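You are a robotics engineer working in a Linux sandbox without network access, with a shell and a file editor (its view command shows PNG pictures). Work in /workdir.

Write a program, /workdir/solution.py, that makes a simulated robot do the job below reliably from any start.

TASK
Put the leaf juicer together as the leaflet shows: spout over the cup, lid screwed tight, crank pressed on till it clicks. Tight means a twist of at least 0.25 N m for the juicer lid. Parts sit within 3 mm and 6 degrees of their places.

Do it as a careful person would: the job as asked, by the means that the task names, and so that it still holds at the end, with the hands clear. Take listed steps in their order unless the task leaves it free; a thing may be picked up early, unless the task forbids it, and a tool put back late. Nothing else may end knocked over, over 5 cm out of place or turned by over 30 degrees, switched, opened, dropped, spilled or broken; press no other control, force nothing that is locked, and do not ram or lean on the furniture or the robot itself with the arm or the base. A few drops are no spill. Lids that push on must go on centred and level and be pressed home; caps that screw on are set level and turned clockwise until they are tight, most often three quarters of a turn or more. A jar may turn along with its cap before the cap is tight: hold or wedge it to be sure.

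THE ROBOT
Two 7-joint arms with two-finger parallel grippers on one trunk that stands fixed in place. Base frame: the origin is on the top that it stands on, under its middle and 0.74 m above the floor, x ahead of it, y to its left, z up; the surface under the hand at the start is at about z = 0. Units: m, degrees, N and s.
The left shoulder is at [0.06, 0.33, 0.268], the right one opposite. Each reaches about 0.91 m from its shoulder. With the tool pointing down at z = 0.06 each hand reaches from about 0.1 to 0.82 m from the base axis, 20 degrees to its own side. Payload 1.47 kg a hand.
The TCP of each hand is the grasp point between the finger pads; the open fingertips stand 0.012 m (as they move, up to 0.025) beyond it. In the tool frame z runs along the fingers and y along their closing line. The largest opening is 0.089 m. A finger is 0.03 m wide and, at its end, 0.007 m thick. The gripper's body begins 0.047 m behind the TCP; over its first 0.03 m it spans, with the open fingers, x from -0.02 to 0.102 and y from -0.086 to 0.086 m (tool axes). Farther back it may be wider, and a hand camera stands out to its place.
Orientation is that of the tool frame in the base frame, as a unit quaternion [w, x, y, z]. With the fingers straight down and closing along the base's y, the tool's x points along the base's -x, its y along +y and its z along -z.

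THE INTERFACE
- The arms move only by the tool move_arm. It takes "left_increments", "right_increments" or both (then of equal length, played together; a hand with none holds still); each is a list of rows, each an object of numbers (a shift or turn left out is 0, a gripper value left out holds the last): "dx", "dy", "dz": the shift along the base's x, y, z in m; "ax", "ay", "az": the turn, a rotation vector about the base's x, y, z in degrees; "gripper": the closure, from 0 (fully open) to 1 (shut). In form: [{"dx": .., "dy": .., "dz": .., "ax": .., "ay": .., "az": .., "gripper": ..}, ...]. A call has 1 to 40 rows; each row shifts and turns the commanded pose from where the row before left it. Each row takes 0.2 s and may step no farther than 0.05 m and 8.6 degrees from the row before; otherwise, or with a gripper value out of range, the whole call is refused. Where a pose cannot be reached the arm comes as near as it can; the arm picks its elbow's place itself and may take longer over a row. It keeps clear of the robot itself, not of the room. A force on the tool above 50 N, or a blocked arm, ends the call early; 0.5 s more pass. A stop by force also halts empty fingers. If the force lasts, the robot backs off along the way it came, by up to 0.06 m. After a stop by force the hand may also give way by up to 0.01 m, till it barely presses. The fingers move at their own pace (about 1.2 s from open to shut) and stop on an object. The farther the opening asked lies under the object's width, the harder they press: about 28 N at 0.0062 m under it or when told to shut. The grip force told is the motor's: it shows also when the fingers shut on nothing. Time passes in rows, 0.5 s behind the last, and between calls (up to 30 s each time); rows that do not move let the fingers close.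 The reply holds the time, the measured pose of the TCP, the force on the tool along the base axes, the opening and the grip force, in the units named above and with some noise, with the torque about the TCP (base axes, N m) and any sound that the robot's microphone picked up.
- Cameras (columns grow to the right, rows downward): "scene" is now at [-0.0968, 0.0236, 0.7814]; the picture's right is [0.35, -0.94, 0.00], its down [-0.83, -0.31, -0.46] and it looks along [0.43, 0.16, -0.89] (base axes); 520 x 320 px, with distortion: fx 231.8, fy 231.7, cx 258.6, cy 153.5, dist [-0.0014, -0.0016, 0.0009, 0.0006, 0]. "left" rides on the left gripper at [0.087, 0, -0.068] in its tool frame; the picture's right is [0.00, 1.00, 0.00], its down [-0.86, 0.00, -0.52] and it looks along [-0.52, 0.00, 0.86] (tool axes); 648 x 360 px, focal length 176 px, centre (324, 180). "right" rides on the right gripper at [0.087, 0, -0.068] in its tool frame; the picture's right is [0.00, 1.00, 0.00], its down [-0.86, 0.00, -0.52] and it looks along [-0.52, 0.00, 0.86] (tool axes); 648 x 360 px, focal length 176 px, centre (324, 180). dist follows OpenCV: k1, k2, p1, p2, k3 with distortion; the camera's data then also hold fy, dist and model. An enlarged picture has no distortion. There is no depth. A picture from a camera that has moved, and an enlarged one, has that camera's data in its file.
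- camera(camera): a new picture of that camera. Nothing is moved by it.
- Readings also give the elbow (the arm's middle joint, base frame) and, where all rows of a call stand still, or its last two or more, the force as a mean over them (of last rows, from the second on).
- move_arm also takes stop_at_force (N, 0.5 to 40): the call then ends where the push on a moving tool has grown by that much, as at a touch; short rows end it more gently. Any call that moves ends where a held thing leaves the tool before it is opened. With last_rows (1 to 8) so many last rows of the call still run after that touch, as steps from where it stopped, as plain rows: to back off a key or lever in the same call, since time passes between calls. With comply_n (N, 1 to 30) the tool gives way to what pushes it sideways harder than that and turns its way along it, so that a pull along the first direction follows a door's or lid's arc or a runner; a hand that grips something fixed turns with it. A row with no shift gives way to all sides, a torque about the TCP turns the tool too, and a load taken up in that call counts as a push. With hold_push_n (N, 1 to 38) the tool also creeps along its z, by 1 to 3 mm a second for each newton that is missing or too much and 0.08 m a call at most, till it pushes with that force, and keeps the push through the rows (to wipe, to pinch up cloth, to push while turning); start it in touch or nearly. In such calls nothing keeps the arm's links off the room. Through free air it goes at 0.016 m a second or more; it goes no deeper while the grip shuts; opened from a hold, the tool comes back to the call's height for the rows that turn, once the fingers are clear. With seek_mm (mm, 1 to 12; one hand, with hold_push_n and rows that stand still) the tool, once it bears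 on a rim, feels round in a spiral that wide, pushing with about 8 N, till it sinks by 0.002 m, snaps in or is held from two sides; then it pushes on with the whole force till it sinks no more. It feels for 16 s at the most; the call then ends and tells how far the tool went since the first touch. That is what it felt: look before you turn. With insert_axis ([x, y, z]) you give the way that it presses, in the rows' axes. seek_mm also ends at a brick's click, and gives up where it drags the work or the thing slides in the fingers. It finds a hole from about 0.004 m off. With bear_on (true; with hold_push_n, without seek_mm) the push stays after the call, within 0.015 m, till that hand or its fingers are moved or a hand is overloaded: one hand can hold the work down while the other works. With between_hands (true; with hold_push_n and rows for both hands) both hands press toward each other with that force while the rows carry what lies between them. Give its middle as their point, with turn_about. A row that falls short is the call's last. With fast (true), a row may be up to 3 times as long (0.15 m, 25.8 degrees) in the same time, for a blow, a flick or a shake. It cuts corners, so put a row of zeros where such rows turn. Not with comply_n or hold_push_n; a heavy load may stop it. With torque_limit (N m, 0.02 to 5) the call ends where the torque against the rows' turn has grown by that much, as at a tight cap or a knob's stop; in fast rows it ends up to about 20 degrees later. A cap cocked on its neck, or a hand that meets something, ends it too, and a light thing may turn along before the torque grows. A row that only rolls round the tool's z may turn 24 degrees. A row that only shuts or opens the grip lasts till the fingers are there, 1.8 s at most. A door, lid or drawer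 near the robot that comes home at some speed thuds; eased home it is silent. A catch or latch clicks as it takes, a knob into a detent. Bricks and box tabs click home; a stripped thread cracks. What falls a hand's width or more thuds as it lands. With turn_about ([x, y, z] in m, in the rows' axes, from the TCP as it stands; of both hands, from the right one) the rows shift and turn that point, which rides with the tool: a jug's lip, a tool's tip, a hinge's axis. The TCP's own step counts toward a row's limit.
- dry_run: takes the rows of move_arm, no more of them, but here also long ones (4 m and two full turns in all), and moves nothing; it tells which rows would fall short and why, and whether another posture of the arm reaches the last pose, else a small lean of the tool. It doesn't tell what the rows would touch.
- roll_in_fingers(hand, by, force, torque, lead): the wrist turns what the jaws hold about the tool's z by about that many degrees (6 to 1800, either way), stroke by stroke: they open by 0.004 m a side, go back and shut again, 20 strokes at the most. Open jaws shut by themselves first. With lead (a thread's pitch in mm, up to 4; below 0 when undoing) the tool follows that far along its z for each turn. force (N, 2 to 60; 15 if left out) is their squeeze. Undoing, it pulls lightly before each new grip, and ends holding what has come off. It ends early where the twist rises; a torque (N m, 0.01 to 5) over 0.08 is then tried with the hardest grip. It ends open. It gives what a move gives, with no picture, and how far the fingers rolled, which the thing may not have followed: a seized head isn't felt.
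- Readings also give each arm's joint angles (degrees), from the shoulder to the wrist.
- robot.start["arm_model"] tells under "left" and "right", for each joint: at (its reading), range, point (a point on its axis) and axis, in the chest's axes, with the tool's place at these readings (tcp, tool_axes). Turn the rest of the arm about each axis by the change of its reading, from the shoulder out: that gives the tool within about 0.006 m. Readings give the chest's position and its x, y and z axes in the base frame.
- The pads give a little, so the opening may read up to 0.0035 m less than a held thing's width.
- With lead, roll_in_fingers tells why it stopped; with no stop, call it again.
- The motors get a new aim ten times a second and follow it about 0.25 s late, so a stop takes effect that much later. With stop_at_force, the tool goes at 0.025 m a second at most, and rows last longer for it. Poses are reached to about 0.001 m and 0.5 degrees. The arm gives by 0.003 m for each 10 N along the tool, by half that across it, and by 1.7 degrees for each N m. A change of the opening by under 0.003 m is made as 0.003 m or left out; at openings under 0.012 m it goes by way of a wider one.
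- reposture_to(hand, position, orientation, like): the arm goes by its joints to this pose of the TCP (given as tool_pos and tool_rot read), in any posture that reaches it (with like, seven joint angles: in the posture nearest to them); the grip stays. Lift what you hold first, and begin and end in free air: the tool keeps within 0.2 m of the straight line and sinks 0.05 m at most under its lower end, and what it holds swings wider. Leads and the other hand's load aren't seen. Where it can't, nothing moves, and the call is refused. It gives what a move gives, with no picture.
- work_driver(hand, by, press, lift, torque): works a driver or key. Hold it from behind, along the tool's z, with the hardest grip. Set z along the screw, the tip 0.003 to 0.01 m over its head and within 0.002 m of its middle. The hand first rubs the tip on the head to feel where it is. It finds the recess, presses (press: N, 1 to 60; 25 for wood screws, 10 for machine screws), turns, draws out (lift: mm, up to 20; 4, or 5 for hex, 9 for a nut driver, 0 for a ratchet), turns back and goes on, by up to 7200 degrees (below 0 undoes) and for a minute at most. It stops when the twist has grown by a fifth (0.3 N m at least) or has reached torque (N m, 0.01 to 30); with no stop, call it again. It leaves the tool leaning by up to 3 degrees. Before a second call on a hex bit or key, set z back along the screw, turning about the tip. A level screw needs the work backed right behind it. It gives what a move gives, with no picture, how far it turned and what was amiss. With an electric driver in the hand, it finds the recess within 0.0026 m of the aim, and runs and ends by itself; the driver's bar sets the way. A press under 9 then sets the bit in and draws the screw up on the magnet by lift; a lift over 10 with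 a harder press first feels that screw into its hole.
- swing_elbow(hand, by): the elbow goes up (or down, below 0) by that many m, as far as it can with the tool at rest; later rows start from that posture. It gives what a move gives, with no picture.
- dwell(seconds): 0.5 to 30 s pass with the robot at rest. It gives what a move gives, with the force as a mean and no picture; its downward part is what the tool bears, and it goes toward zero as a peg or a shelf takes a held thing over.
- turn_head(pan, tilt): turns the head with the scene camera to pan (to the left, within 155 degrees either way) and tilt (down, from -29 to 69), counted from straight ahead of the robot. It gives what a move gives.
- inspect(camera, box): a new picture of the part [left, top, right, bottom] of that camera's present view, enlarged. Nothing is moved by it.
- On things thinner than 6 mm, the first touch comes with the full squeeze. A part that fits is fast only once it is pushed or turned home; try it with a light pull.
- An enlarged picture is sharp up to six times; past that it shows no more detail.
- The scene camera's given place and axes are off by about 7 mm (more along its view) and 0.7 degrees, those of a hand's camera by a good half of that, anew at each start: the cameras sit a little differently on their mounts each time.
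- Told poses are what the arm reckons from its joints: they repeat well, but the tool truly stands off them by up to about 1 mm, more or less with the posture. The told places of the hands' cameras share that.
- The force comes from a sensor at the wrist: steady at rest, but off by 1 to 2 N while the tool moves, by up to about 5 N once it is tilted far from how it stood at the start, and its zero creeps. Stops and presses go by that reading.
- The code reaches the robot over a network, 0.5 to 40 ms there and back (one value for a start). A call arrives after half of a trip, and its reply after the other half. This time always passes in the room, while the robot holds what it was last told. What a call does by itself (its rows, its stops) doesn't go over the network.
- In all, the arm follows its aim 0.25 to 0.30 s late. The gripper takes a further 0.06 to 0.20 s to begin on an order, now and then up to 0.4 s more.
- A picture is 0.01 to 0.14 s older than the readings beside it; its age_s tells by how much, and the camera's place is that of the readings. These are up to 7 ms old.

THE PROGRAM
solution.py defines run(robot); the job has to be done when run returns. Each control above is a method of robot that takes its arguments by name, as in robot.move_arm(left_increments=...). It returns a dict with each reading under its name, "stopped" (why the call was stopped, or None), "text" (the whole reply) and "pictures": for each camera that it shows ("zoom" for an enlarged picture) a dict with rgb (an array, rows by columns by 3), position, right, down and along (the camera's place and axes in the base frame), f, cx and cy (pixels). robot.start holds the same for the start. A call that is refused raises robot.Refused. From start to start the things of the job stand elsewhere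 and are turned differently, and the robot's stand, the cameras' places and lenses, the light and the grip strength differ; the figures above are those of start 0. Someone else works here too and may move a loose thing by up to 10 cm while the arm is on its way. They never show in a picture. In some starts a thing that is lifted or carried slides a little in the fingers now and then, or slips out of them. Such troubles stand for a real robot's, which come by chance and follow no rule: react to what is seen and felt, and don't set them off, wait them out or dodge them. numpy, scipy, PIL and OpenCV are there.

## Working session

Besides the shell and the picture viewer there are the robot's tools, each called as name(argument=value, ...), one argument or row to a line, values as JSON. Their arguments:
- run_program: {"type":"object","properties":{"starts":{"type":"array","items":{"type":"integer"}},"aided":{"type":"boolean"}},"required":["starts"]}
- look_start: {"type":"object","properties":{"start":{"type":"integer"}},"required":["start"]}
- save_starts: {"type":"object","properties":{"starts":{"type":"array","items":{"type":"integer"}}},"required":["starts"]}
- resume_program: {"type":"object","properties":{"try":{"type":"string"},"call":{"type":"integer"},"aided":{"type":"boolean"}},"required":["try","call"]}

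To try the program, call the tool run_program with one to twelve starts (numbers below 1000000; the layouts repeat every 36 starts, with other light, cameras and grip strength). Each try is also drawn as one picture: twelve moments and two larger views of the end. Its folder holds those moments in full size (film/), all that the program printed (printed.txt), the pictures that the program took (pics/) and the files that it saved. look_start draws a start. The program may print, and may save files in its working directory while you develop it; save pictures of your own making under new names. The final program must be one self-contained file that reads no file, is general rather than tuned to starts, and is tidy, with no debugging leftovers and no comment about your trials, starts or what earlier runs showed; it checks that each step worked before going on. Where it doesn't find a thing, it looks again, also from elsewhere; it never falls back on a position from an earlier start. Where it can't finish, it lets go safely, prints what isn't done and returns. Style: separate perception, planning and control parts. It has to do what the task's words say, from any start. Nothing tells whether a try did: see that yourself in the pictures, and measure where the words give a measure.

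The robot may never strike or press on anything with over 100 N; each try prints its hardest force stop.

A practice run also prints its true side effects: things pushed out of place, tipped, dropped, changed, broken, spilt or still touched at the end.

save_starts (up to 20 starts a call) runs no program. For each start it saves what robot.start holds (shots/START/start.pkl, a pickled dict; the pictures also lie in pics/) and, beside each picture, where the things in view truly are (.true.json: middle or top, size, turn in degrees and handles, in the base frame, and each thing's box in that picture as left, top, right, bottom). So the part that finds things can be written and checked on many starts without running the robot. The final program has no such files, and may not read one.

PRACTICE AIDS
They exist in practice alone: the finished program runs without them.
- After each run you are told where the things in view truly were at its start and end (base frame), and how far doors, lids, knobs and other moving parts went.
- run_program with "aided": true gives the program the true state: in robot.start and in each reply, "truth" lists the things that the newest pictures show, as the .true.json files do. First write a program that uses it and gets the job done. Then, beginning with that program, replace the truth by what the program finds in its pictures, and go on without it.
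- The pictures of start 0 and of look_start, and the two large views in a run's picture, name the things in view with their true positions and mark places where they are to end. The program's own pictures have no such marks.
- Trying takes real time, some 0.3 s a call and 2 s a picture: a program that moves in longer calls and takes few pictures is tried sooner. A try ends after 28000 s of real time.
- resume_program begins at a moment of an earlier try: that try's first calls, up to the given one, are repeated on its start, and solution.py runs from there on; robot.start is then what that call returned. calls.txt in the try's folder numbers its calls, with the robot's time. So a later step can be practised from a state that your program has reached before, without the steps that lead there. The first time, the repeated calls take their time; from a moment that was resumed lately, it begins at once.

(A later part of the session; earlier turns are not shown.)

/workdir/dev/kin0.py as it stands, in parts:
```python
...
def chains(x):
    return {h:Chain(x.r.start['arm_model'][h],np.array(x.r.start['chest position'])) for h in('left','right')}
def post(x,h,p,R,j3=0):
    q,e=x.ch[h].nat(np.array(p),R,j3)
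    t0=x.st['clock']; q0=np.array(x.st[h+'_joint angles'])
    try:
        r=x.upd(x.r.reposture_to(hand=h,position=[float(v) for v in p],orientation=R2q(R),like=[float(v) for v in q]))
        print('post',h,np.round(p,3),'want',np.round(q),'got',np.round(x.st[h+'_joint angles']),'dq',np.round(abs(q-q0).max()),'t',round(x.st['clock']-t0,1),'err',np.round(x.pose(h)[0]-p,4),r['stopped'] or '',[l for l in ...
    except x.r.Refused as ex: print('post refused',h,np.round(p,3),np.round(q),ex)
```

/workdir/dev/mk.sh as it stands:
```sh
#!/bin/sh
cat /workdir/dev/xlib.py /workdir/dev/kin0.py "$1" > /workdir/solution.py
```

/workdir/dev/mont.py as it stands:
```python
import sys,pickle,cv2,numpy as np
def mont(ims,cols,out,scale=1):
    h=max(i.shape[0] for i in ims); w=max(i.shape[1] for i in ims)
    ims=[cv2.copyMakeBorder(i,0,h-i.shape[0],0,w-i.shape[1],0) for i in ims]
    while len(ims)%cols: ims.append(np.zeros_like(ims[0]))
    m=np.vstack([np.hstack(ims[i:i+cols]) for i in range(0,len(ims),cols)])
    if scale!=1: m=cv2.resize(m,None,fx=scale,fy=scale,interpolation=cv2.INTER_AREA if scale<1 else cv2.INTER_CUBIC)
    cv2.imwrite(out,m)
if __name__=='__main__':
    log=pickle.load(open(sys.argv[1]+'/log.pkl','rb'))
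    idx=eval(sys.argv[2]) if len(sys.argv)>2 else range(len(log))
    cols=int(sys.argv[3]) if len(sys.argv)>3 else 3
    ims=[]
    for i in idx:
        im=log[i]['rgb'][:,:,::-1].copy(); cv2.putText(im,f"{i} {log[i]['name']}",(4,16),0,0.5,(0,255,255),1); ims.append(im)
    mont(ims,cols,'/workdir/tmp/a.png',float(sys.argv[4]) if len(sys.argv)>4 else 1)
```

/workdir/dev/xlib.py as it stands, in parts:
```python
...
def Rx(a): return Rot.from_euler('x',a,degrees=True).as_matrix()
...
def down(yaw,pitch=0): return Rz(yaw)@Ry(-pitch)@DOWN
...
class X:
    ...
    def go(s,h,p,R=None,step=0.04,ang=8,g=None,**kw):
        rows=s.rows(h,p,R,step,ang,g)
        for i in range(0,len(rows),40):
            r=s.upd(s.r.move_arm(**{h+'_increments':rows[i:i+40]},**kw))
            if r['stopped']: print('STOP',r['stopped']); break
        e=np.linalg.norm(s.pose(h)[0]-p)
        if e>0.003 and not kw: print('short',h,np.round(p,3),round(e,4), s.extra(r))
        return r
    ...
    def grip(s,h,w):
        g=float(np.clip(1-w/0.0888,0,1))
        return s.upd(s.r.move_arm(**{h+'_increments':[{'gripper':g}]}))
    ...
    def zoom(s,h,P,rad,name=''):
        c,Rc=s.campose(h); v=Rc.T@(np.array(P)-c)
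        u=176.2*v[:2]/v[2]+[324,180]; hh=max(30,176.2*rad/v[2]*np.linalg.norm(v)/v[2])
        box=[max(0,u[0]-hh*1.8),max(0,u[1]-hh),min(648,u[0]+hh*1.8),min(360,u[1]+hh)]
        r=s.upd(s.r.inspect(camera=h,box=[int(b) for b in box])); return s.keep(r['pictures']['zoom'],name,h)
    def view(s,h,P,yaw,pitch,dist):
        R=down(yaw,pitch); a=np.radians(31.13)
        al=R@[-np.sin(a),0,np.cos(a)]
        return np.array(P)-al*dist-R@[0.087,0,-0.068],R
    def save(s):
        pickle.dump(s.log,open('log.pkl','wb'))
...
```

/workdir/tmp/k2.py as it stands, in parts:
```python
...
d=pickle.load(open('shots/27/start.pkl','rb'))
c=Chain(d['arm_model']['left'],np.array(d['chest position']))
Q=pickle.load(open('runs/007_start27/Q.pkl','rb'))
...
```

View /workdir/tmp/a.png

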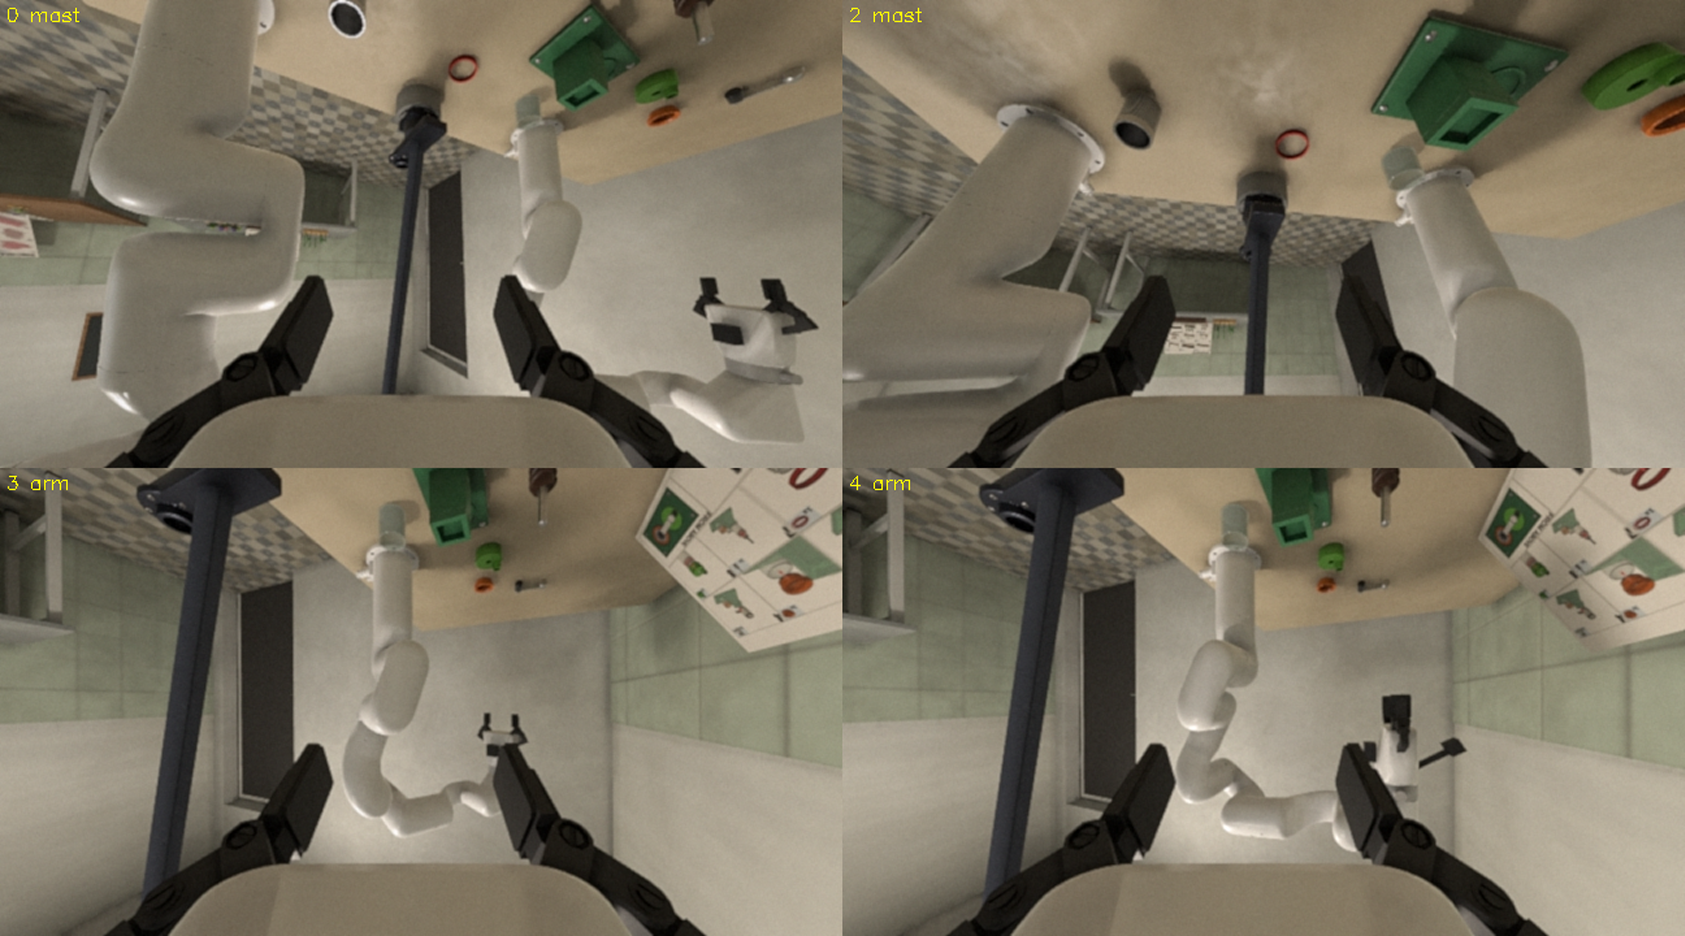

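```bash
cd /workdir; cat > dev/e4.py <<'E'
def run(robot):
    x=X(robot); x.ch=chains(x)
    T=dict(x.truth)
    def C(n): return np.array(T[n]['centre'])
    def look(h,n,P,yaw,pitch,d,rad):
        p,R=x.view(h,P,yaw,pitch,d)
        post(x,h,p,R); x.zoom(h,P,rad,n)
    post(x,'right',[0.2,-0.7,0.4],down(120))
    post(x,'left',[0.35,0.0,0.35],down(180))
    B=np.array([0.23,-0.2,0.04])
    for yaw in (30,90,150,-150,-100):
        look('left','base',B,yaw,0,0.27,0.085)
    look('left','base',B,-100,-25,0.27,0.085)
    look('left','base',B,-100,25,0.27,0.085)
    for yaw,pi in ((-120,0),(-120,25),(180,-15)):
        look('left','cup',C('juice cup'),yaw,pi,0.24,0.04)
    for yaw,pi in ((-150,0),(180,20),(150,-15)):
        look('left','ring',C('seal ring'),yaw,pi,0.2,0.03)
    post(x,'left',[0.35,0.1,0.3],down(180))
    for yaw,pi in ((-150,0),(150,20),(120,-15)):
        look('left','bowl',C('spouted bowl'),yaw,pi,0.22,0.04)
    post(x,'left',[0.35,0.45,0.3],down(180))
    post(x,'right',[0.35,-0.1,0.35],down(180))
    for yaw,pi in ((100,0),(120,25),(150,-15)):
        look('right','basket',C('strainer basket'),yaw,pi,0.22,0.04)
    S=np.array([0.38,0.05,0.25])
    def show(n,P,yaw,zc,Rs=None):
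        h,v='right','left'
        post(x,h,[P[0],P[1],0.2],down(yaw))
        x.go(h,P,down(yaw),g=0)
        x.grip(h,0); x.show(h,n)
        x.go(h,[P[0],P[1],0.2],down(yaw))
        x.zoom(h,np.array([P[0],P[1],0.2+zc-P[2]]),0.04,n+' own')
        Q=S+[0,0,zc-P[2]]
        for R in Rs or (down(180),down(-100),Rx(60)@down(-130)):
            post(x,h,Q-R@[0,0,P[2]-zc],R); x.zoom(v,Q,0.04,n+' side')
        post(x,h,[P[0],P[1],0.2],down(yaw))
        x.go(h,P+[0,0,0.02],down(yaw))
        x.go(h,P+[0,0,0.0005],down(yaw),step=0.005)
        x.grip(h,0.0888)
        x.go(h,[P[0],P[1],0.2],down(yaw))
    p,Rv=x.view('left',S+[0,0,-0.02],-90,59,0.22); post(x,'left',p,Rv)
    c=C('seal ring'); show('ring',np.array([c[0],c[1],0.021]),180,0.005)
    c=C('juicer crank'); show('crank',np.array([c[0]-0.0325,c[1]+0.006,0.024]),90,0.011,(down(180),down(100),down(0)))
    c=C('spouted bowl')-0.016*np.array([np.cos(np.radians(109)),np.sin(np.radians(109)),0]); show('bowl',np.array([c[0],c[1],0.06]),-71,0.035)
    x.save()
E
dev/mk.sh dev/e4.py
```

```text
(no output)
```

run_program(
  starts=[27],
  aided=true,
)

```text
start 27: the program ran to its end; ended at 110 s after 92 calls; force stops 0; side effects: none; picture: runs/008_start27/film.png
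truly, at the start (base frame, m): juice cup middle [0.119, -0.211, 0.026], turned -173.0 degrees; foam sieve middle [0.259, -0.511, 0.012], turned 41.0 degrees; spouted bowl middle [0.307, 0.165, 0.035], turned 109.0 degrees; strainer basket middle [0.142, 0.182, 0.031], turned -19.0 degrees; seal ring middle [0.117, -0.028, 0.005], turned -15.0 degrees; juicer auger middle [0.365, -0.186, 0.053], turned 19.0 degrees; juicer lid middle [0.281, -0.382, 0.022], turned 159.0 degrees; juicer crank middle [0.387, -0.562, 0.011], turned -179.0 degrees; juicer leaflet middle [0.631, -0.216, 0.133], turned -79.0 degrees
truly, at the end (base frame, m): juice cup middle [0.119, -0.211, 0.026], turned -173.0 degrees; foam sieve middle [0.259, -0.511, 0.012], turned 41.0 degrees; spouted bowl middle [0.307, 0.165, 0.035], turned 109.0 degrees; strainer basket middle [0.142, 0.182, 0.031], turned -19.0 degrees; seal ring middle [0.117, -0.027, 0.005], turned -21.0 degrees; juicer auger middle [0.365, -0.186, 0.053], turned 19.0 degrees; juicer lid middle [0.281, -0.382, 0.022], turned 159.0 degrees; juicer crank middle [0.388, -0.563, 0.011], turned 180.0 degrees
3.  108.   -0.   68. -130.] dq 260.0 t 5.8 err [-0.0001  0.0001  0.    ]  []
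post right [ 0.355 -0.556  0.2  ] want [-37. -17.   0. 139.   0.  58.  53.] got [-38. -17.   0. 139.   0.  58.  52.] dq 183.0 t 4.3 err [-0.0003  0.0002  0.0001]  []
short right [ 0.355 -0.556  0.024] 0.0031 ["right joints allow a turn about the tool's z of: [130.0, -230.0]"]
short right [ 0.355 -0.556  0.2  ] 0.0033 ["right joints allow a turn about the tool's z of: [130.0, -280.0]"]
post refused right [0.312 0.15  0.2  ] [ 62.  15.   0. 103.   0.  62. -47.] it found no way there; nothing moved
short right [0.312 0.15  0.06 ] 0.2709 ["right hand out of reach, approached as far as the arm can: row 14 (row 14: the arm would meet the robot's body; short by 0.03 m and 7.0 degrees)", "right joints allow a turn about the tool's z of: [0.0, -360.0]"]
bowl right [0.3283, -0.1156, 0.1115] F [0.2, 0.2, -0.1] M [-0.04, 0.02, 0.0] w 0.0 g 21.8 q [-48.7, -84.0, 74.2, 145.2, 73.9, 93.8, 175.6] None ["right joints allow a turn about the tool's z of: [0.0, -360.0]"]
short right [0.312 0.15  0.2  ] 0.2803 ["right hand out of reach, approached as far as the arm can: row 1 (row 1: the arm would meet the robot's body; short by 0.035 m and 8.0 degrees)", "right joints allow a turn about the tool's z of: [0.0, -360.0]"]
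post right [0.38 0.05 0.25] want [ 50.   4.   0. 108.   0.  68.  50.] got [ 40.   5.  11. 108.  -1.  68.  51.] dq 126.0 t 3.2 err [ 0.0001  0.0002 -0.0001]  []
post right [0.38 0.05 0.25] want [ 50.   4.   0. 108.   0.  68. -30.] got [ 47.   4.   3. 108.  -0.  68. -30.] dq 81.0 t 2.3 err [0.0002 0.0003 0.0003]  []
post right [0.38  0.028 0.238] want [ 33. -11.   0. 143.  85.  47. -81.] got [ 34. -11.  -1. 143.  86.  47. -81.] dq 86.0 t 2.5 err [ 0.0001 -0.     -0.0002]  []
post refused right [0.312 0.15  0.2  ] [ 62.  15.   0. 103.   0.  62. -47.] it found no way there; nothing moved
short right [0.312 0.15  0.08 ] 0.0269 ['right hand out of reach, approached as far as the arm can: row 10 (row 10: the arm would meet the other arm; short by 0.008 m and 3.0 degrees)', "right joints allow a turn about the tool's z of: [260.0, -170.0]"]
short right [0.312 0.15  0.06 ] 0.0429 ['right hand out of reach, approached as far as the arm can: row 1 (row 1: the arm would meet the other arm; short by 0.004 m and 1.0 degrees)', "right joints allow a turn about the tool's z of: [250.0, -30.0]"]
short right [0.312 0.15  0.2  ] 0.0188 ["right joints allow a turn about the tool's z of: [230.0, -130.0]"]
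```

```bash
cd /workdir; grep -v "^post [lr][ei][fg]" runs/008_start27/printed.txt | cut -c1-230 | head -12; python3 dev/mont.py runs/008_start27 "range(27)" 4 0.68
```

```text
ring right [0.1164, -0.0267, 0.0254] F [0.1, -1.2, 11.2] M [-0.11, 0.0, 0.01] w 0.024 g 28.1 q [73.5, -3.1, 6.1, 161.9, 0.9, 21.2, 78.7] None ["right joints allow a turn about the tool's z of: [90.0, -140.0]"]
short right [ 0.117 -0.028  0.2  ] 0.0054 ["right joints allow a turn about the tool's z of: [160.0, -310.0]"]
short right [ 0.117 -0.028  0.022] 0.004 ["right joints allow a turn about the tool's z of: [90.0, -140.0]"]
short right [ 0.117 -0.028  0.2  ] 0.006 ["right joints allow a turn about the tool's z of: [160.0, -310.0]"]
crank right [0.3549, -0.5556, 0.0254] F [-0.5, 0.1, 2.9] M [-0.04, 0.01, -0.01] w 0.0216 g 27.8 q [-37.3, 6.4, -0.1, 149.6, 0.2, 24.0, 52.5] None ["right joints allow a turn about the tool's z of: [130.0, -230.0]"]
short right [ 0.355 -0.556  0.024] 0.0031 ["right joints allow a turn about the tool's z of: [130.0, -230.0]"]
short right [ 0.355 -0.556  0.2  ] 0.0033 ["right joints allow a turn about the tool's z of: [130.0, -280.0]"]
short right [0.312 0.15  0.06 ] 0.2709 ["right hand out of reach, approached as far as the arm can: row 14 (row 14: the arm would meet the robot's body; short by 0.03 m and 7.0 degrees)", "right joints allow a turn about the tool'
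bowl right [0.3283, -0.1156, 0.1115] F [0.2, 0.2, -0.1] M [-0.04, 0.02, 0.0] w 0.0 g 21.8 q [-48.7, -84.0, 74.2, 145.2, 73.9, 93.8, 175.6] None ["right joints allow a turn about the tool's z of: [0.0, -360.0]"]
short right [0.312 0.15  0.2  ] 0.2803 ["right hand out of reach, approached as far as the arm can: row 1 (row 1: the arm would meet the robot's body; short by 0.035 m and 8.0 degrees)", "right joints allow a turn about the tool's
short right [0.312 0.15  0.08 ] 0.0269 ['right hand out of reach, approached as far as the arm can: row 10 (row 10: the arm would meet the other arm; short by 0.008 m and 3.0 degrees)', "right joints allow a turn about the tool's 
short right [0.312 0.15  0.06 ] 0.0429 ['right hand out of reach, approached as far as the arm can: row 1 (row 1: the arm would meet the other arm; short by 0.004 m and 1.0 degrees)', "right joints allow a turn about the tool's z 
```

View /workdir/tmp/a.png

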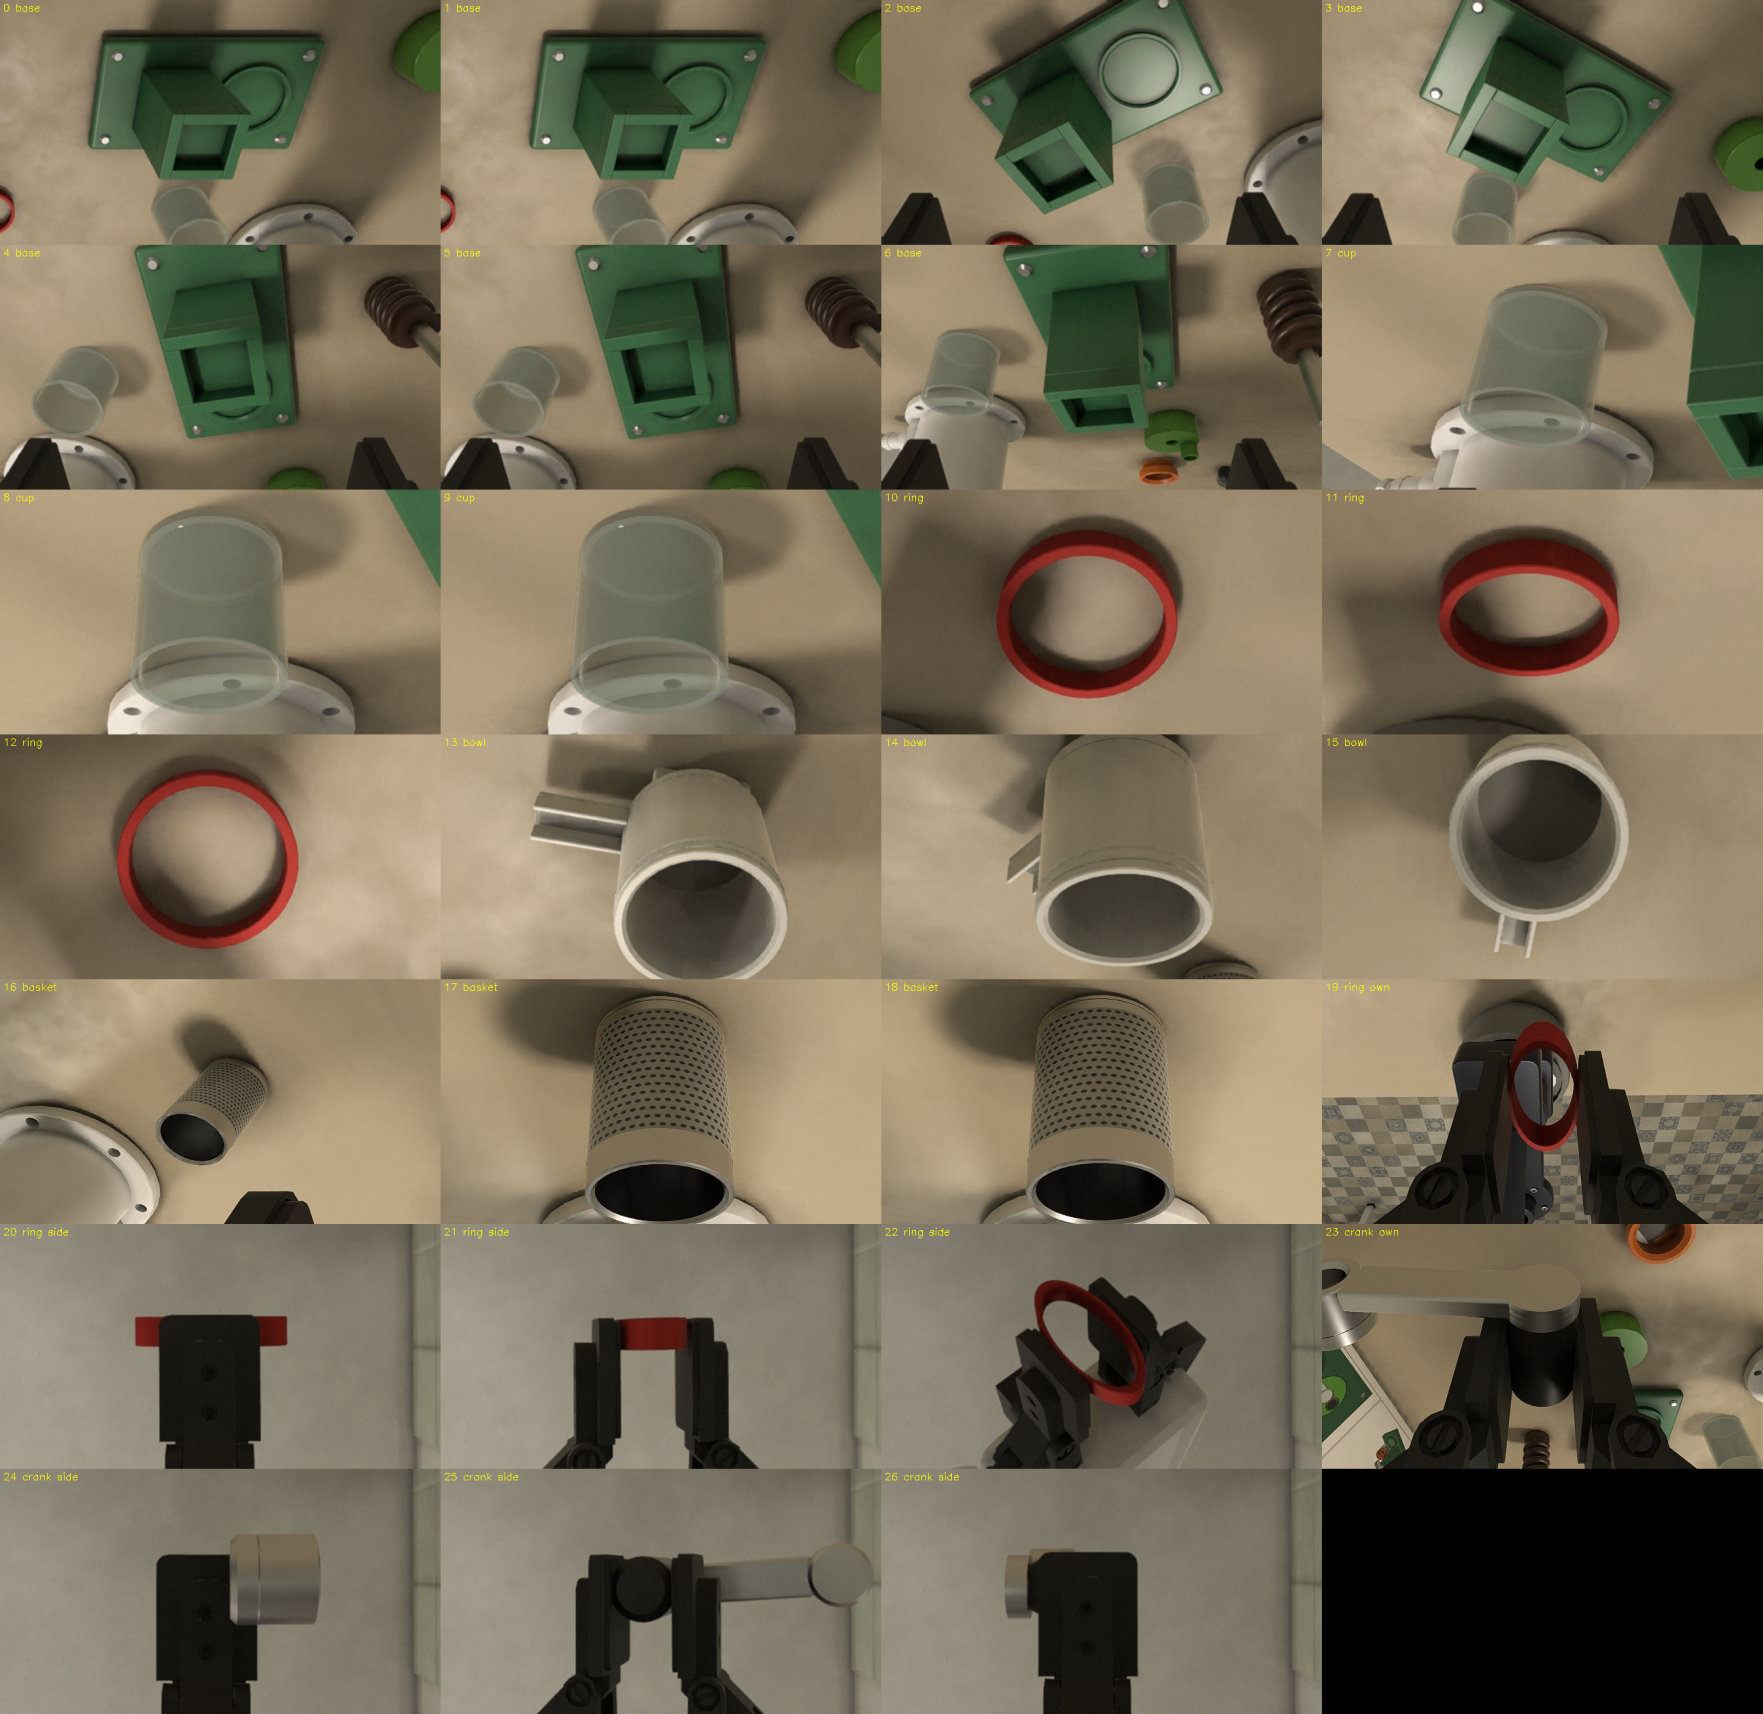

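```bash
cd /workdir; mkdir -p src; cat > src/10_geometry.py <<'E'
import itertools

import cv2
import numpy as np
from scipy import ndimage
from scipy.spatial.transform import Rotation

MM = 0.001
X_AXIS, Y_AXIS, Z_AXIS = np.eye(3)


# ======================================================================================
# Geometry: poses are 4 x 4 matrices, lengths are metres, angles are degrees
# ======================================================================================

def pose(position=(0, 0, 0), rotation=None):
    result = np.eye(4)
    result[:3, 3] = position
    if rotation is not None:
        result[:3, :3] = rotation
    return result


def shift(x=0.0, y=0.0, z=0.0):
    return pose((x, y, z))


def turn(axis, angle):
    return pose(rotation=Rotation.from_rotvec(np.multiply(axis, angle), degrees=True).as_matrix())


def flat_pose(x, y, z=0.0, yaw=0.0):
    return shift(x, y, z) @ turn(Z_AXIS, yaw)


def inverse(frame):
    return pose(-frame[:3, :3].T @ frame[:3, 3], frame[:3, :3].T)


def apply(frame, points):
    return np.asarray(points) @ frame[:3, :3].T + frame[:3, 3]


def twist_pose(twist):
    """Pose of a small motion: three shifts, then a rotation vector in radians."""
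    return pose(twist[:3], Rotation.from_rotvec(twist[3:]).as_matrix())


def yaw_of(frame):
    return np.degrees(np.arctan2(frame[1, 0], frame[0, 0]))


def tilt_of(frame):
    return np.degrees(np.arccos(np.clip(frame[2, 2], -1, 1)))


def angle_between(first, second):
    return np.degrees(Rotation.from_matrix(first[:3, :3].T @ second[:3, :3]).magnitude())


def distance(first, second):
    return np.linalg.norm(first[:3, 3] - second[:3, 3])


def wrap(angle):
    return (angle + 180.0) % 360.0 - 180.0


def unit(vectors):
    return vectors / (np.linalg.norm(vectors, axis=-1, keepdims=True) + 1e-12)


def blend(first, second, share):
    """The pose that lies this share of the straight way from the first to the second."""
    spin = Rotation.from_matrix(second[:3, :3] @ first[:3, :3].T).as_rotvec()
    return pose(first[:3, 3] + share * (second[:3, 3] - first[:3, 3]),
                Rotation.from_rotvec(share * spin).as_matrix() @ first[:3, :3])


class Lathe:
    """A solid of revolution about a line along z, from its (radius, z) profile in mm.

    The profile runs up the outside first. Only the corners listed in `creases` show as edges.
    """

    def __init__(self, profile, at=(0, 0), creases=None):
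        self.profile = np.array(profile, float) * MM
        self.origin = np.array([*at, 0.0]) * MM
        chosen = range(len(profile)) if creases is None else creases
        self.circles = {tuple(self.profile[i]) for i in chosen if self.profile[i, 0] > 0}

    def edges(self, eye, spacing):
        """Points, tangents and outward nudges along the creases and the outline seen from eye."""
        found = []
        for radius, z in sorted(self.circles):
            phi = np.linspace(0, 2 * np.pi, int(2 * np.pi * radius / spacing) + 4, endpoint=False)
            radial = np.c_[np.cos(phi), np.sin(phi), 0 * phi]
            found.append((radius * radial + z * Z_AXIS, np.cross(Z_AXIS, radial), 0 * radial))
        eye = eye - self.origin
        for (r0, z0), (r1, z1) in zip(self.profile, self.profile[1:]):
            if z1 - z0 < 2 * MM:
                continue
            cosine = (r0 + (r1 - r0) / (z1 - z0) * (eye[2] - z0)) / (np.hypot(*eye[:2]) + 1e-9)
            if abs(cosine) >= 1:
                continue
            count = int((z1 - z0) / spacing) + 1
            share = (np.arange(count)[:, None] + 0.5) / count
            for side in (-1, 1):
                phi = np.arctan2(eye[1], eye[0]) + side * np.arccos(cosine)
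                radial = np.array([np.cos(phi), np.sin(phi), 0])
                foot, along = r0 * radial + z0 * Z_AXIS, (r1 - r0) * radial + (z1 - z0) * Z_AXIS
                found.append((foot + share * along, np.tile(unit(along), (count, 1)),
                              np.tile(0.2 * MM * radial, (count, 1))))
        return [(points + self.origin, tangents, nudges) for points, tangents, nudges in found]

    def first_hit(self, starts, rays, beyond):
        """How far each unit ray runs until it meets the surface, farther than `beyond`."""
        starts = starts - self.origin
        nearest = np.full(len(rays), np.inf)
        aa = (rays[:, :2] ** 2).sum(1)
        ab = (rays[:, :2] * starts[:, :2]).sum(1)
        bb = (starts[:, :2] ** 2).sum(1)
        with np.errstate(divide="ignore", invalid="ignore"):
            for (r0, z0), (r1, z1) in zip(self.profile, self.profile[1:]):
                if abs(z1 - z0) < 1e-7:
                    t = (z0 - starts[:, 2]) / rays[:, 2]
                    squared = aa * t * t + 2 * ab * t + bb
                    hits = [(t, (squared >= min(r0, r1) ** 2) & (squared <= max(r0, r1) ** 2))]
                else:
                    slope = (r1 - r0) / (z1 - z0)
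                    width, growth = r0 + slope * (starts[:, 2] - z0), slope * rays[:, 2]
                    a, b = aa - growth ** 2, ab - width * growth
                    root = np.sqrt(b * b - a * (bb - width ** 2))
                    hits = [(t, abs(starts[:, 2] + t * rays[:, 2] - (z0 + z1) / 2) <= abs(z1 - z0) / 2)
                            for t in ((-b - root) / a, (-b + root) / a)]
                for t, inside in hits:
                    nearest = np.where(inside & (t > beyond) & (t < nearest), t, nearest)
        return nearest

    def skin(self, spacing):
        """Points all over the outside."""
        points = []
        for (r0, z0), (r1, z1) in zip(self.profile, self.profile[1:]):
            for share in np.linspace(0, 1, int(np.hypot(r1 - r0, z1 - z0) / spacing) + 2):
                radius, z = r0 + share * (r1 - r0), z0 + share * (z1 - z0)
                phi = np.linspace(0, 2 * np.pi, int(2 * np.pi * radius / spacing) + 1, endpoint=False)
                points.append(np.c_[radius * np.cos(phi), radius * np.sin(phi), z + 0 * phi])
        return np.vstack(points) + self.origin


class Block:
    """A box from its x, y and z spans in mm. Its edges along the axes in `creases` show."""

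    def __init__(self, x, y, z, creases="xyz"):
        self.low, self.high = np.sort(np.array([x, y, z], float)).T * MM
        self.creases = creases

    def edges(self, eye, spacing):
        found = []
        for axis in map("xyz".index, self.creases):
            length = self.high[axis] - self.low[axis]
            count = int(length / spacing) + 1
            steps = (np.arange(count)[:, None] + 0.5) / count * length * np.eye(3)[axis]
            for corner in itertools.product(*[(self.low[i],) if i == axis else (self.low[i], self.high[i])
                                              for i in range(3)]):
                found.append((corner + steps, np.tile(np.eye(3)[axis], (count, 1)), 0 * steps))
        return found

    def first_hit(self, starts, rays, beyond):
        with np.errstate(divide="ignore", invalid="ignore"):
            low, high = (self.low - starts) / rays, (self.high - starts) / rays
            enter, leave = np.minimum(low, high).max(1), np.maximum(low, high).min(1)
        return np.where((leave > enter) & (leave > beyond), np.maximum(enter, beyond), np.inf)

    def skin(self, spacing):
        axes = [np.linspace(a, b, int((b - a) / spacing) + 2) for a, b in zip(self.low, self.high)]
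        points = np.stack(np.meshgrid(*axes), -1).reshape(-1, 3)
        return points[((points == self.low) | (points == self.high)).any(1)]


class Lines:
    """Straight edges, given by their ends in mm, that belong to no solid of their own."""

    def __init__(self, *loops):
        self.ends = [(np.multiply(a, MM), np.multiply(b, MM)) for loop in loops for a, b in zip(loop, loop[1:])]

    def edges(self, eye, spacing):
        found = []
        for start, end in self.ends:
            count = int(np.linalg.norm(end - start) / spacing) + 1
            points = start + (np.arange(count)[:, None] + 0.5) / count * (end - start)
            found.append((points, np.tile(unit(end - start), (count, 1)), 0 * points))
        return found


class Shape:
    """Solids that move as one. A clear shape hides nothing, not even its own far edges."""

    def __init__(self, *solids, lines=None, clear=False):
        self.solids, self.clear = solids, clear
        self.drawn = solids + ((lines,) if lines else ())

    def first_hit(self, frame, starts, rays, beyond=0.0):
        starts, rays = apply(inverse(frame), starts), rays @ frame[:3, :3]
        starts = np.broadcast_to(starts, rays.shape)
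        return np.min([solid.first_hit(starts, rays, beyond) for solid in self.solids], axis=0)

    def visible_edges(self, frame, eye, spacing, others=()):
        """Edge points and tangents, in the shape's frame, that neither it nor the others hide."""
        pieces = [piece for solid in self.drawn for piece in solid.edges(apply(inverse(frame), eye), spacing)]
        points, tangents, nudges = map(np.vstack, zip(*pieces))
        starts = apply(frame, points + nudges)
        rays, lengths = unit(eye - starts), np.linalg.norm(eye - starts, axis=1)
        seen = np.ones(len(points), bool)
        for shape, placed in ((self, frame), *others):
            if not shape.clear:
                seen &= shape.first_hit(placed, starts, rays, 0.3 * MM) > lengths
        return points[seen], tangents[seen]

    def skin(self, spacing):
        points = np.vstack([solid.skin(spacing) for solid in self.solids])
        return points[np.unique(np.round(points / (0.7 * spacing)), axis=0, return_index=True)[1]]
E
cat > src/30_views.py <<'E'


# ======================================================================================
# Perception: pictures, and fitting shapes to their edges
# ======================================================================================

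class Lens:
    """How a camera truly sits, relative to the place that is told for it."""

    def __init__(self):
        self.correction = np.eye(4)


class View:
    """A picture with its camera, and with the robot's solids that may hide things in it."""

    def __init__(self, picture, lens, screens=()):
        axes = np.column_stack([picture["right"], picture["down"], picture["along"]])
        self.told = pose(picture["position"], Rotation.from_matrix(axes).as_matrix())
        self.lens, self.screens = lens, list(screens)
        self.rgb = np.asarray(picture["rgb"])
        self.size = np.array(self.rgb.shape[1::-1])
        self.focal = np.array([picture["f"], picture.get("fy") or picture["f"]])
        self.centre = np.array([picture["cx"], picture["cy"]]) - 0.5
        self.tones = cv2.GaussianBlur(np.log(self.rgb.astype(np.float32) + 25), (0, 0), 0.8)
        self._grain = {}

    @property
    def frame(self):
        return self.told @ self.lens.correction

    @property
    def eye(self):
        return self.frame[:3, 3]

    def project(self, points):
        local = apply(inverse(self.frame), points)
        return local[..., :2] / np.maximum(local[..., 2:], 1e-3) * self.focal + self.centre

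    def rays(self, pixels):
        flat = (np.asarray(pixels) - self.centre) / self.focal
        return unit(np.concatenate([flat, np.ones_like(flat[..., :1])], -1)) @ self.frame[:3, :3].T

    def on_plane(self, pixels, z=0.0):
        rays = self.rays(pixels)
        return self.eye + rays * (z - self.eye[2]) / np.minimum(rays[..., 2:], -1e-3)

    def shows(self, pixels, margin=2):
        return ((pixels >= margin) & (pixels < self.size - 1 - margin)).all(-1)

    def pixel_size(self, point):
        return max(apply(inverse(self.frame), point)[2], 0.02) / self.focal[0]

    def normals(self, points, tangents):
        """Pixels of edge points, and the directions across the edges there."""
        pixels = self.project(points)
        along = unit(self.project(points + 0.1 * MM * tangents) - pixels)
        return pixels, np.stack([-along[..., 1], along[..., 0]], -1)

    def grain(self, blur):
        """Edge directions as doubled angles: of length near 1 on a clear edge, near 0 on a plain area."""
        if blur not in self._grain:
            dx, dy = (cv2.Sobel(self.tones, cv2.CV_32F, *order, scale=0.125) for order in ((1, 0), (0, 1)))
            xx, xy, yy = (cv2.GaussianBlur((a * b).sum(2), (0, 0), 0.7) for a, b in ((dx, dx), (dx, dy), (dy, dy)))
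            floor = max(4 * float(np.median(xx + yy)), 1e-4)
            field = np.dstack([xx - yy, 2 * xy]) / (xx + yy + floor)[..., None]
            self._grain[blur] = cv2.GaussianBlur(field, (0, 0), blur) if blur else field
        return self._grain[blur]

    def edge_support(self, pixels, normals, blur=0):
        """How well the picture's edges agree with these, from -1 to 1; 0 outside the picture."""
        inside = self.shows(pixels)
        index = np.where(inside[..., None], np.rint(pixels), 0).astype(int)
        grain = self.grain(blur)[index[..., 1], index[..., 0]]
        nx, ny = normals[..., 0], normals[..., 1]
        return inside * (grain[..., 0] * (nx * nx - ny * ny) + grain[..., 1] * 2 * nx * ny)

    def nearest_edges(self, pixels, normals, reach):
        """Offsets along the normals to the best edge within reach (in pixels), and how clear each is."""
        offsets = np.arange(-reach - 1.5, reach + 1.6, 0.5)
        tangents = np.c_[normals[:, 1], -normals[:, 0]]
        profile = 0
        for aside in (-2, 0, 2):
            grid = ((pixels + aside * tangents)[:, None] + offsets[:, None] * normals[:, None]).astype(np.float32)
            profile = profile + cv2.remap(self.tones, grid, None, cv2.INTER_CUBIC, borderMode=cv2.BORDER_REPLICATE) / 3
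        slope = np.linalg.norm(profile[:, 2:] - profile[:, :-2], axis=2)
        before, here, after = slope[:, :-2], slope[:, 1:-1], slope[:, 2:]
        clarity = here ** 2 / (here ** 2 + 0.02 ** 2)
        merit = ((here >= before) & (here > after)) * clarity * here ** 0.25 / (1 + (offsets[2:-2] / reach) ** 2)
        rows, best = np.arange(len(pixels)), merit.argmax(1)
        a, b, c = before[rows, best], here[rows, best], after[rows, best]
        fine = np.clip(0.25 * (c - a) / np.maximum(2 * b - a - c, 1e-6), -0.25, 0.25)
        return offsets[2:-2][best] + fine, clarity[rows, best] * (merit[rows, best] > 0)
E
cat > dev/off.py <<'E'
import sys,pickle,glob
for f in ('10_geometry','30_views'): exec(open(f'/workdir/src/{f}.py').read())
sys.path.insert(0,'/workdir/dev')
from mont import mont
np.set_printoptions(precision=2,suppress=True,linewidth=170)
def load(run): return pickle.load(open(glob.glob(f'/workdir/runs/{run:03d}_*/log.pkl')[0],'rb'))
def overlay(v,items,scale=2,crop=None):
    im=cv2.resize(v.rgb[:,:,::-1],None,fx=scale,fy=scale,interpolation=cv2.INTER_CUBIC)
    al=[]
    for sh,fr in items:
        P,T=sh.visible_edges(fr,v.eye,5*v.pixel_size(fr[:3,3]),v.screens+[i for i in items if i[0] is not sh])
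        uv=(v.project(apply(fr,P))+0.5)*scale-0.5; al.append(uv)
        for u in uv[v.shows(uv/scale)]: cv2.circle(im,(int(u[0]*16),int(u[1]*16)),12,(255,255,0),-1,cv2.LINE_AA,4)
    if crop:
        uv=np.vstack(al); lo=np.maximum(uv.min(0)-20,0).astype(int); hi=(uv.max(0)+20).astype(int); im=im[lo[1]:hi[1],lo[0]:hi[0]]
    return im
E
python3 - <<'E'
exec(open('/workdir/dev/off.py').read())
L=load(8); lens=Lens()
V=[View(p,lens) for p in L]
def tri(obs):
    A=np.zeros((3,3));b=np.zeros(3)
    for i,u in obs:
        r=V[i].rays(np.array(u,float)); M=np.eye(3)-np.outer(r,r); A+=M;b+=M@V[i].eye
    return np.linalg.solve(A,b)*1000
mont([cv2.resize(V[i].rgb[:,:,::-1],None,fx=1.5,fy=1.5) for i in (0,2,3,4)],2,'/workdir/tmp/a.png')
E
```

```text
(no output)
```

View /workdir/tmp/a.png

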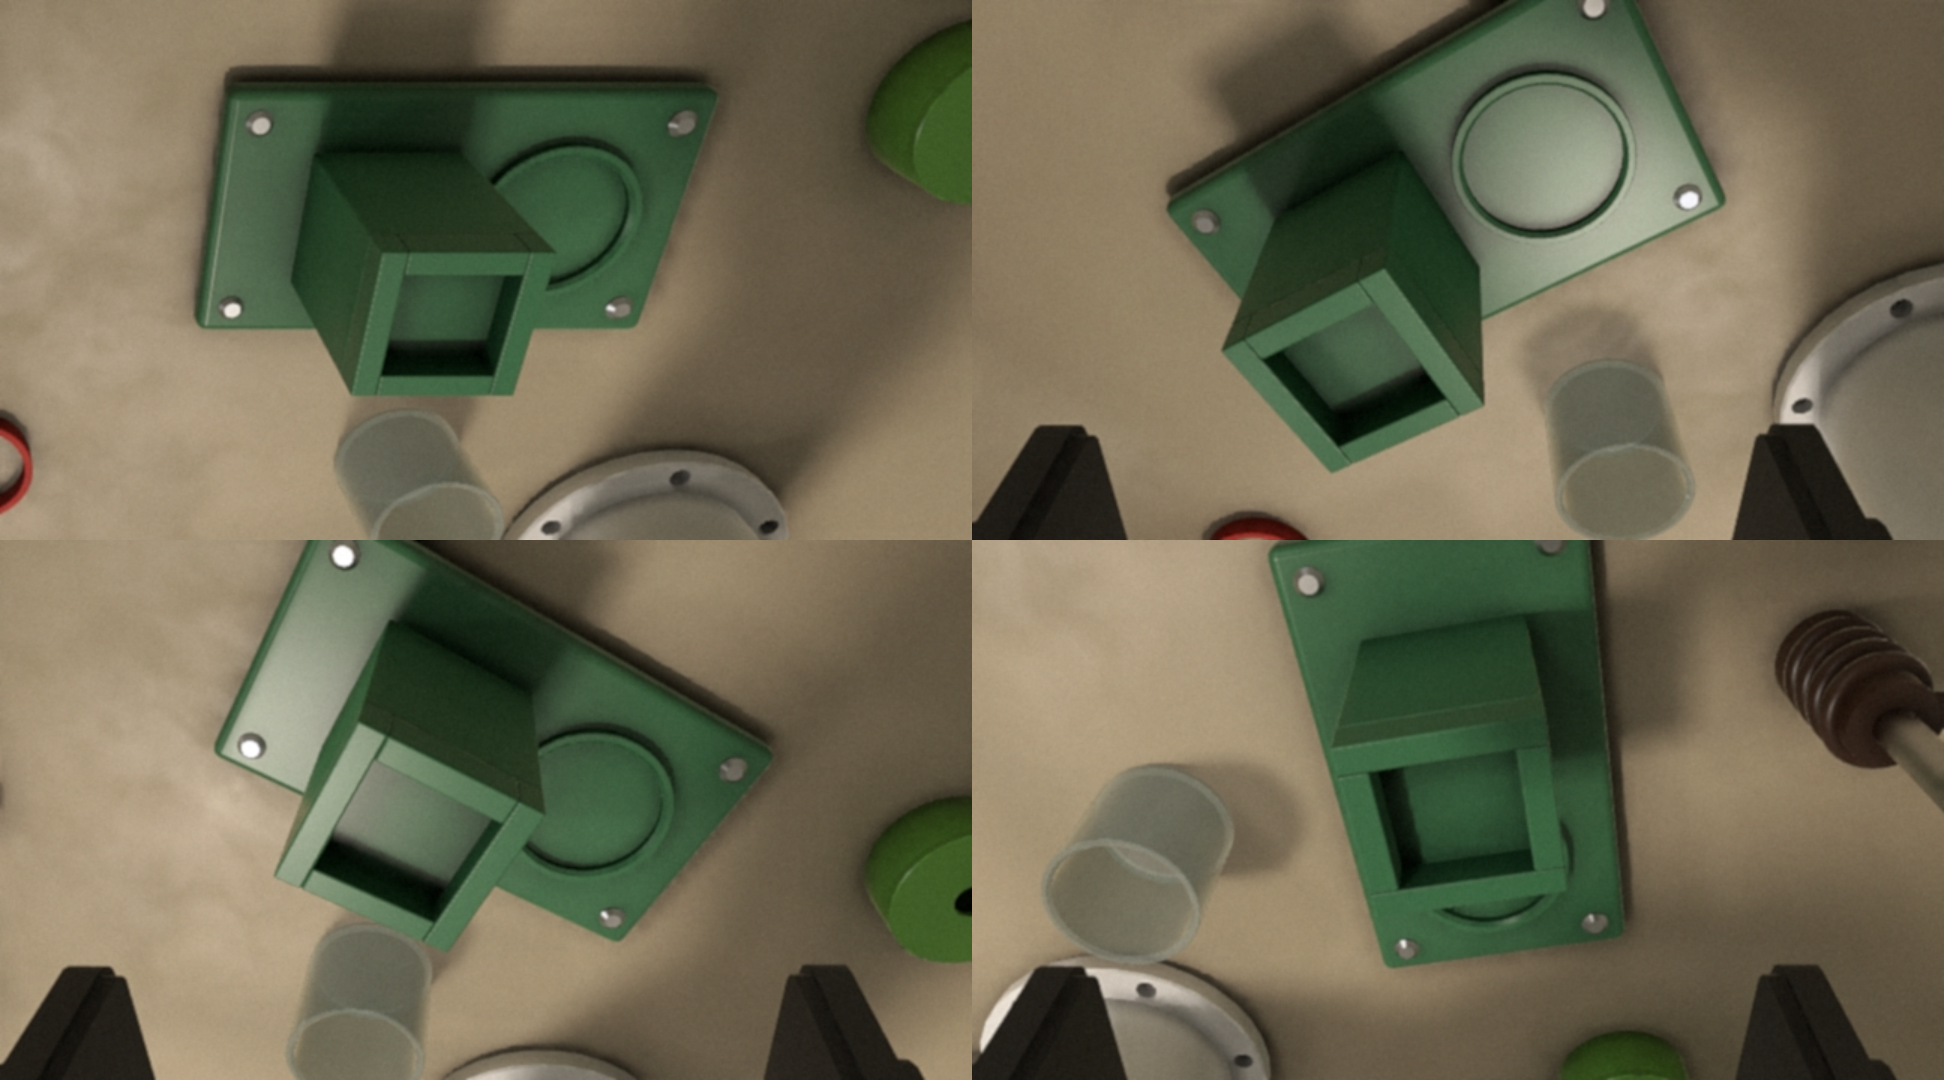

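```bash
cd /workdir; python3 - <<'E'
exec(open('/workdir/dev/off.py').read())
from scipy.optimize import least_squares
L=load(8); lens=Lens()
V=[View(p,lens) for p in L]
off={0:(0,0),2:(972,0),3:(0,540),4:(972,540)}
O={'A':{0:(261,125),2:(1205,222),3:(343,556)},'B':{0:(683,123),2:(1593,6),3:(733,769),4:(1594,922)},'C':{0:(232,308),3:(251,747),4:(1308,582)},'D':{0:(618,308),2:(1688,199),3:(611,918),4:(1406,948)},
'a':{0:(384,253),2:(1223,350),3:(360,724),4:(1550,747)},'b':{0:(553,253),2:(1385,270),3:(541,814),4:(1565,889)},'c':{0:(354,394),2:(1333,471),3:(277,877),4:(1339,776)},'d':{0:(513,395),2:(1483,405),3:(448,952),4:(1375,917)},
'ia':{0:(406,275),2:(1262,358),3:(379,762)},'ib':{0:(524,276),2:(1372,303),3:(502,825)},'ic':{0:(382,376),2:(1339,445),3:(314,872)},'id':{0:(496,376),2:(1446,397),3:(431,924)},
'pa':{0:(230,90),2:(1168,208)},'pb':{0:(717,90),3:(774,758)},'pd':{0:(637,327),2:(1726,204),3:(622,941),4:(1387,968)},'pc':{0:(194,327),3:(214,752),4:(1270,548)},
'fa':{0:(316,157),3:(392,621),4:(1528,617)},'fb':{0:(462,153),2:(1400,153),3:(533,693)},'ring':{2:(1543,156),3:(594,800),0:(565,215)}}
def res(x):
    lens.correction=twist_pose(x[:6]); r=[]
    for k,(n,o) in enumerate(O.items()):
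        for i,u in o.items(): r+=list(V[i].project(x[6+3*k:9+3*k])-((np.array(u)-off[i]+.5)/1.5-.5))
    return np.r_[r,x[:3]/0.003,x[3:6]/0.005]
s=least_squares(res,np.r_[np.zeros(6),np.tile([.23,-.2,.04],len(O))],loss='soft_l1')
print(s.x[:6]*1000,np.std(s.fun))
P=dict(zip(O,s.x[6:].reshape(-1,3)))
c=np.mean([P[k] for k in 'abcd'],0); d=P['B']-P['A']+P['D']-P['C']; yaw=np.degrees(np.arctan2(d[1],d[0])); print(c*1000,yaw)
F=flat_pose(c[0],c[1],0,yaw)
for k in P: print(k,apply(inverse(F),P[k])*1000)
E
```

```text
[ 4.85 -8.35 -2.4  -5.58 -2.34 -1.03] 2.073771468765623
[ 237.22 -175.37   76.49] -90.03672225084354
A [-48.85  37.93   0.22]
B [103.2   37.73  -1.95]
C [-48.95 -39.73  -1.92]
D [103.33 -39.53  -1.87]
a [-26.5   27.1   77.28]
b [26.04 25.82 75.22]
c [-26.07 -25.88  77.34]
d [ 26.54 -27.05  76.14]
ia [-18.51  19.37  76.94]
ib [18.01 19.17 77.06]
ic [-18.64 -18.97  76.99]
id [ 18.49 -18.85  76.85]
pa [-59.78  48.03  -6.01]
pb [122.3   44.48 -18.17]
pd [114.41 -49.19  -3.79]
pc [-60.51 -50.04  -5.47]
fa [-27.35  27.15   2.09]
fb [25.76 27.12  0.14]
ring [67.27  3.22  2.88]
```

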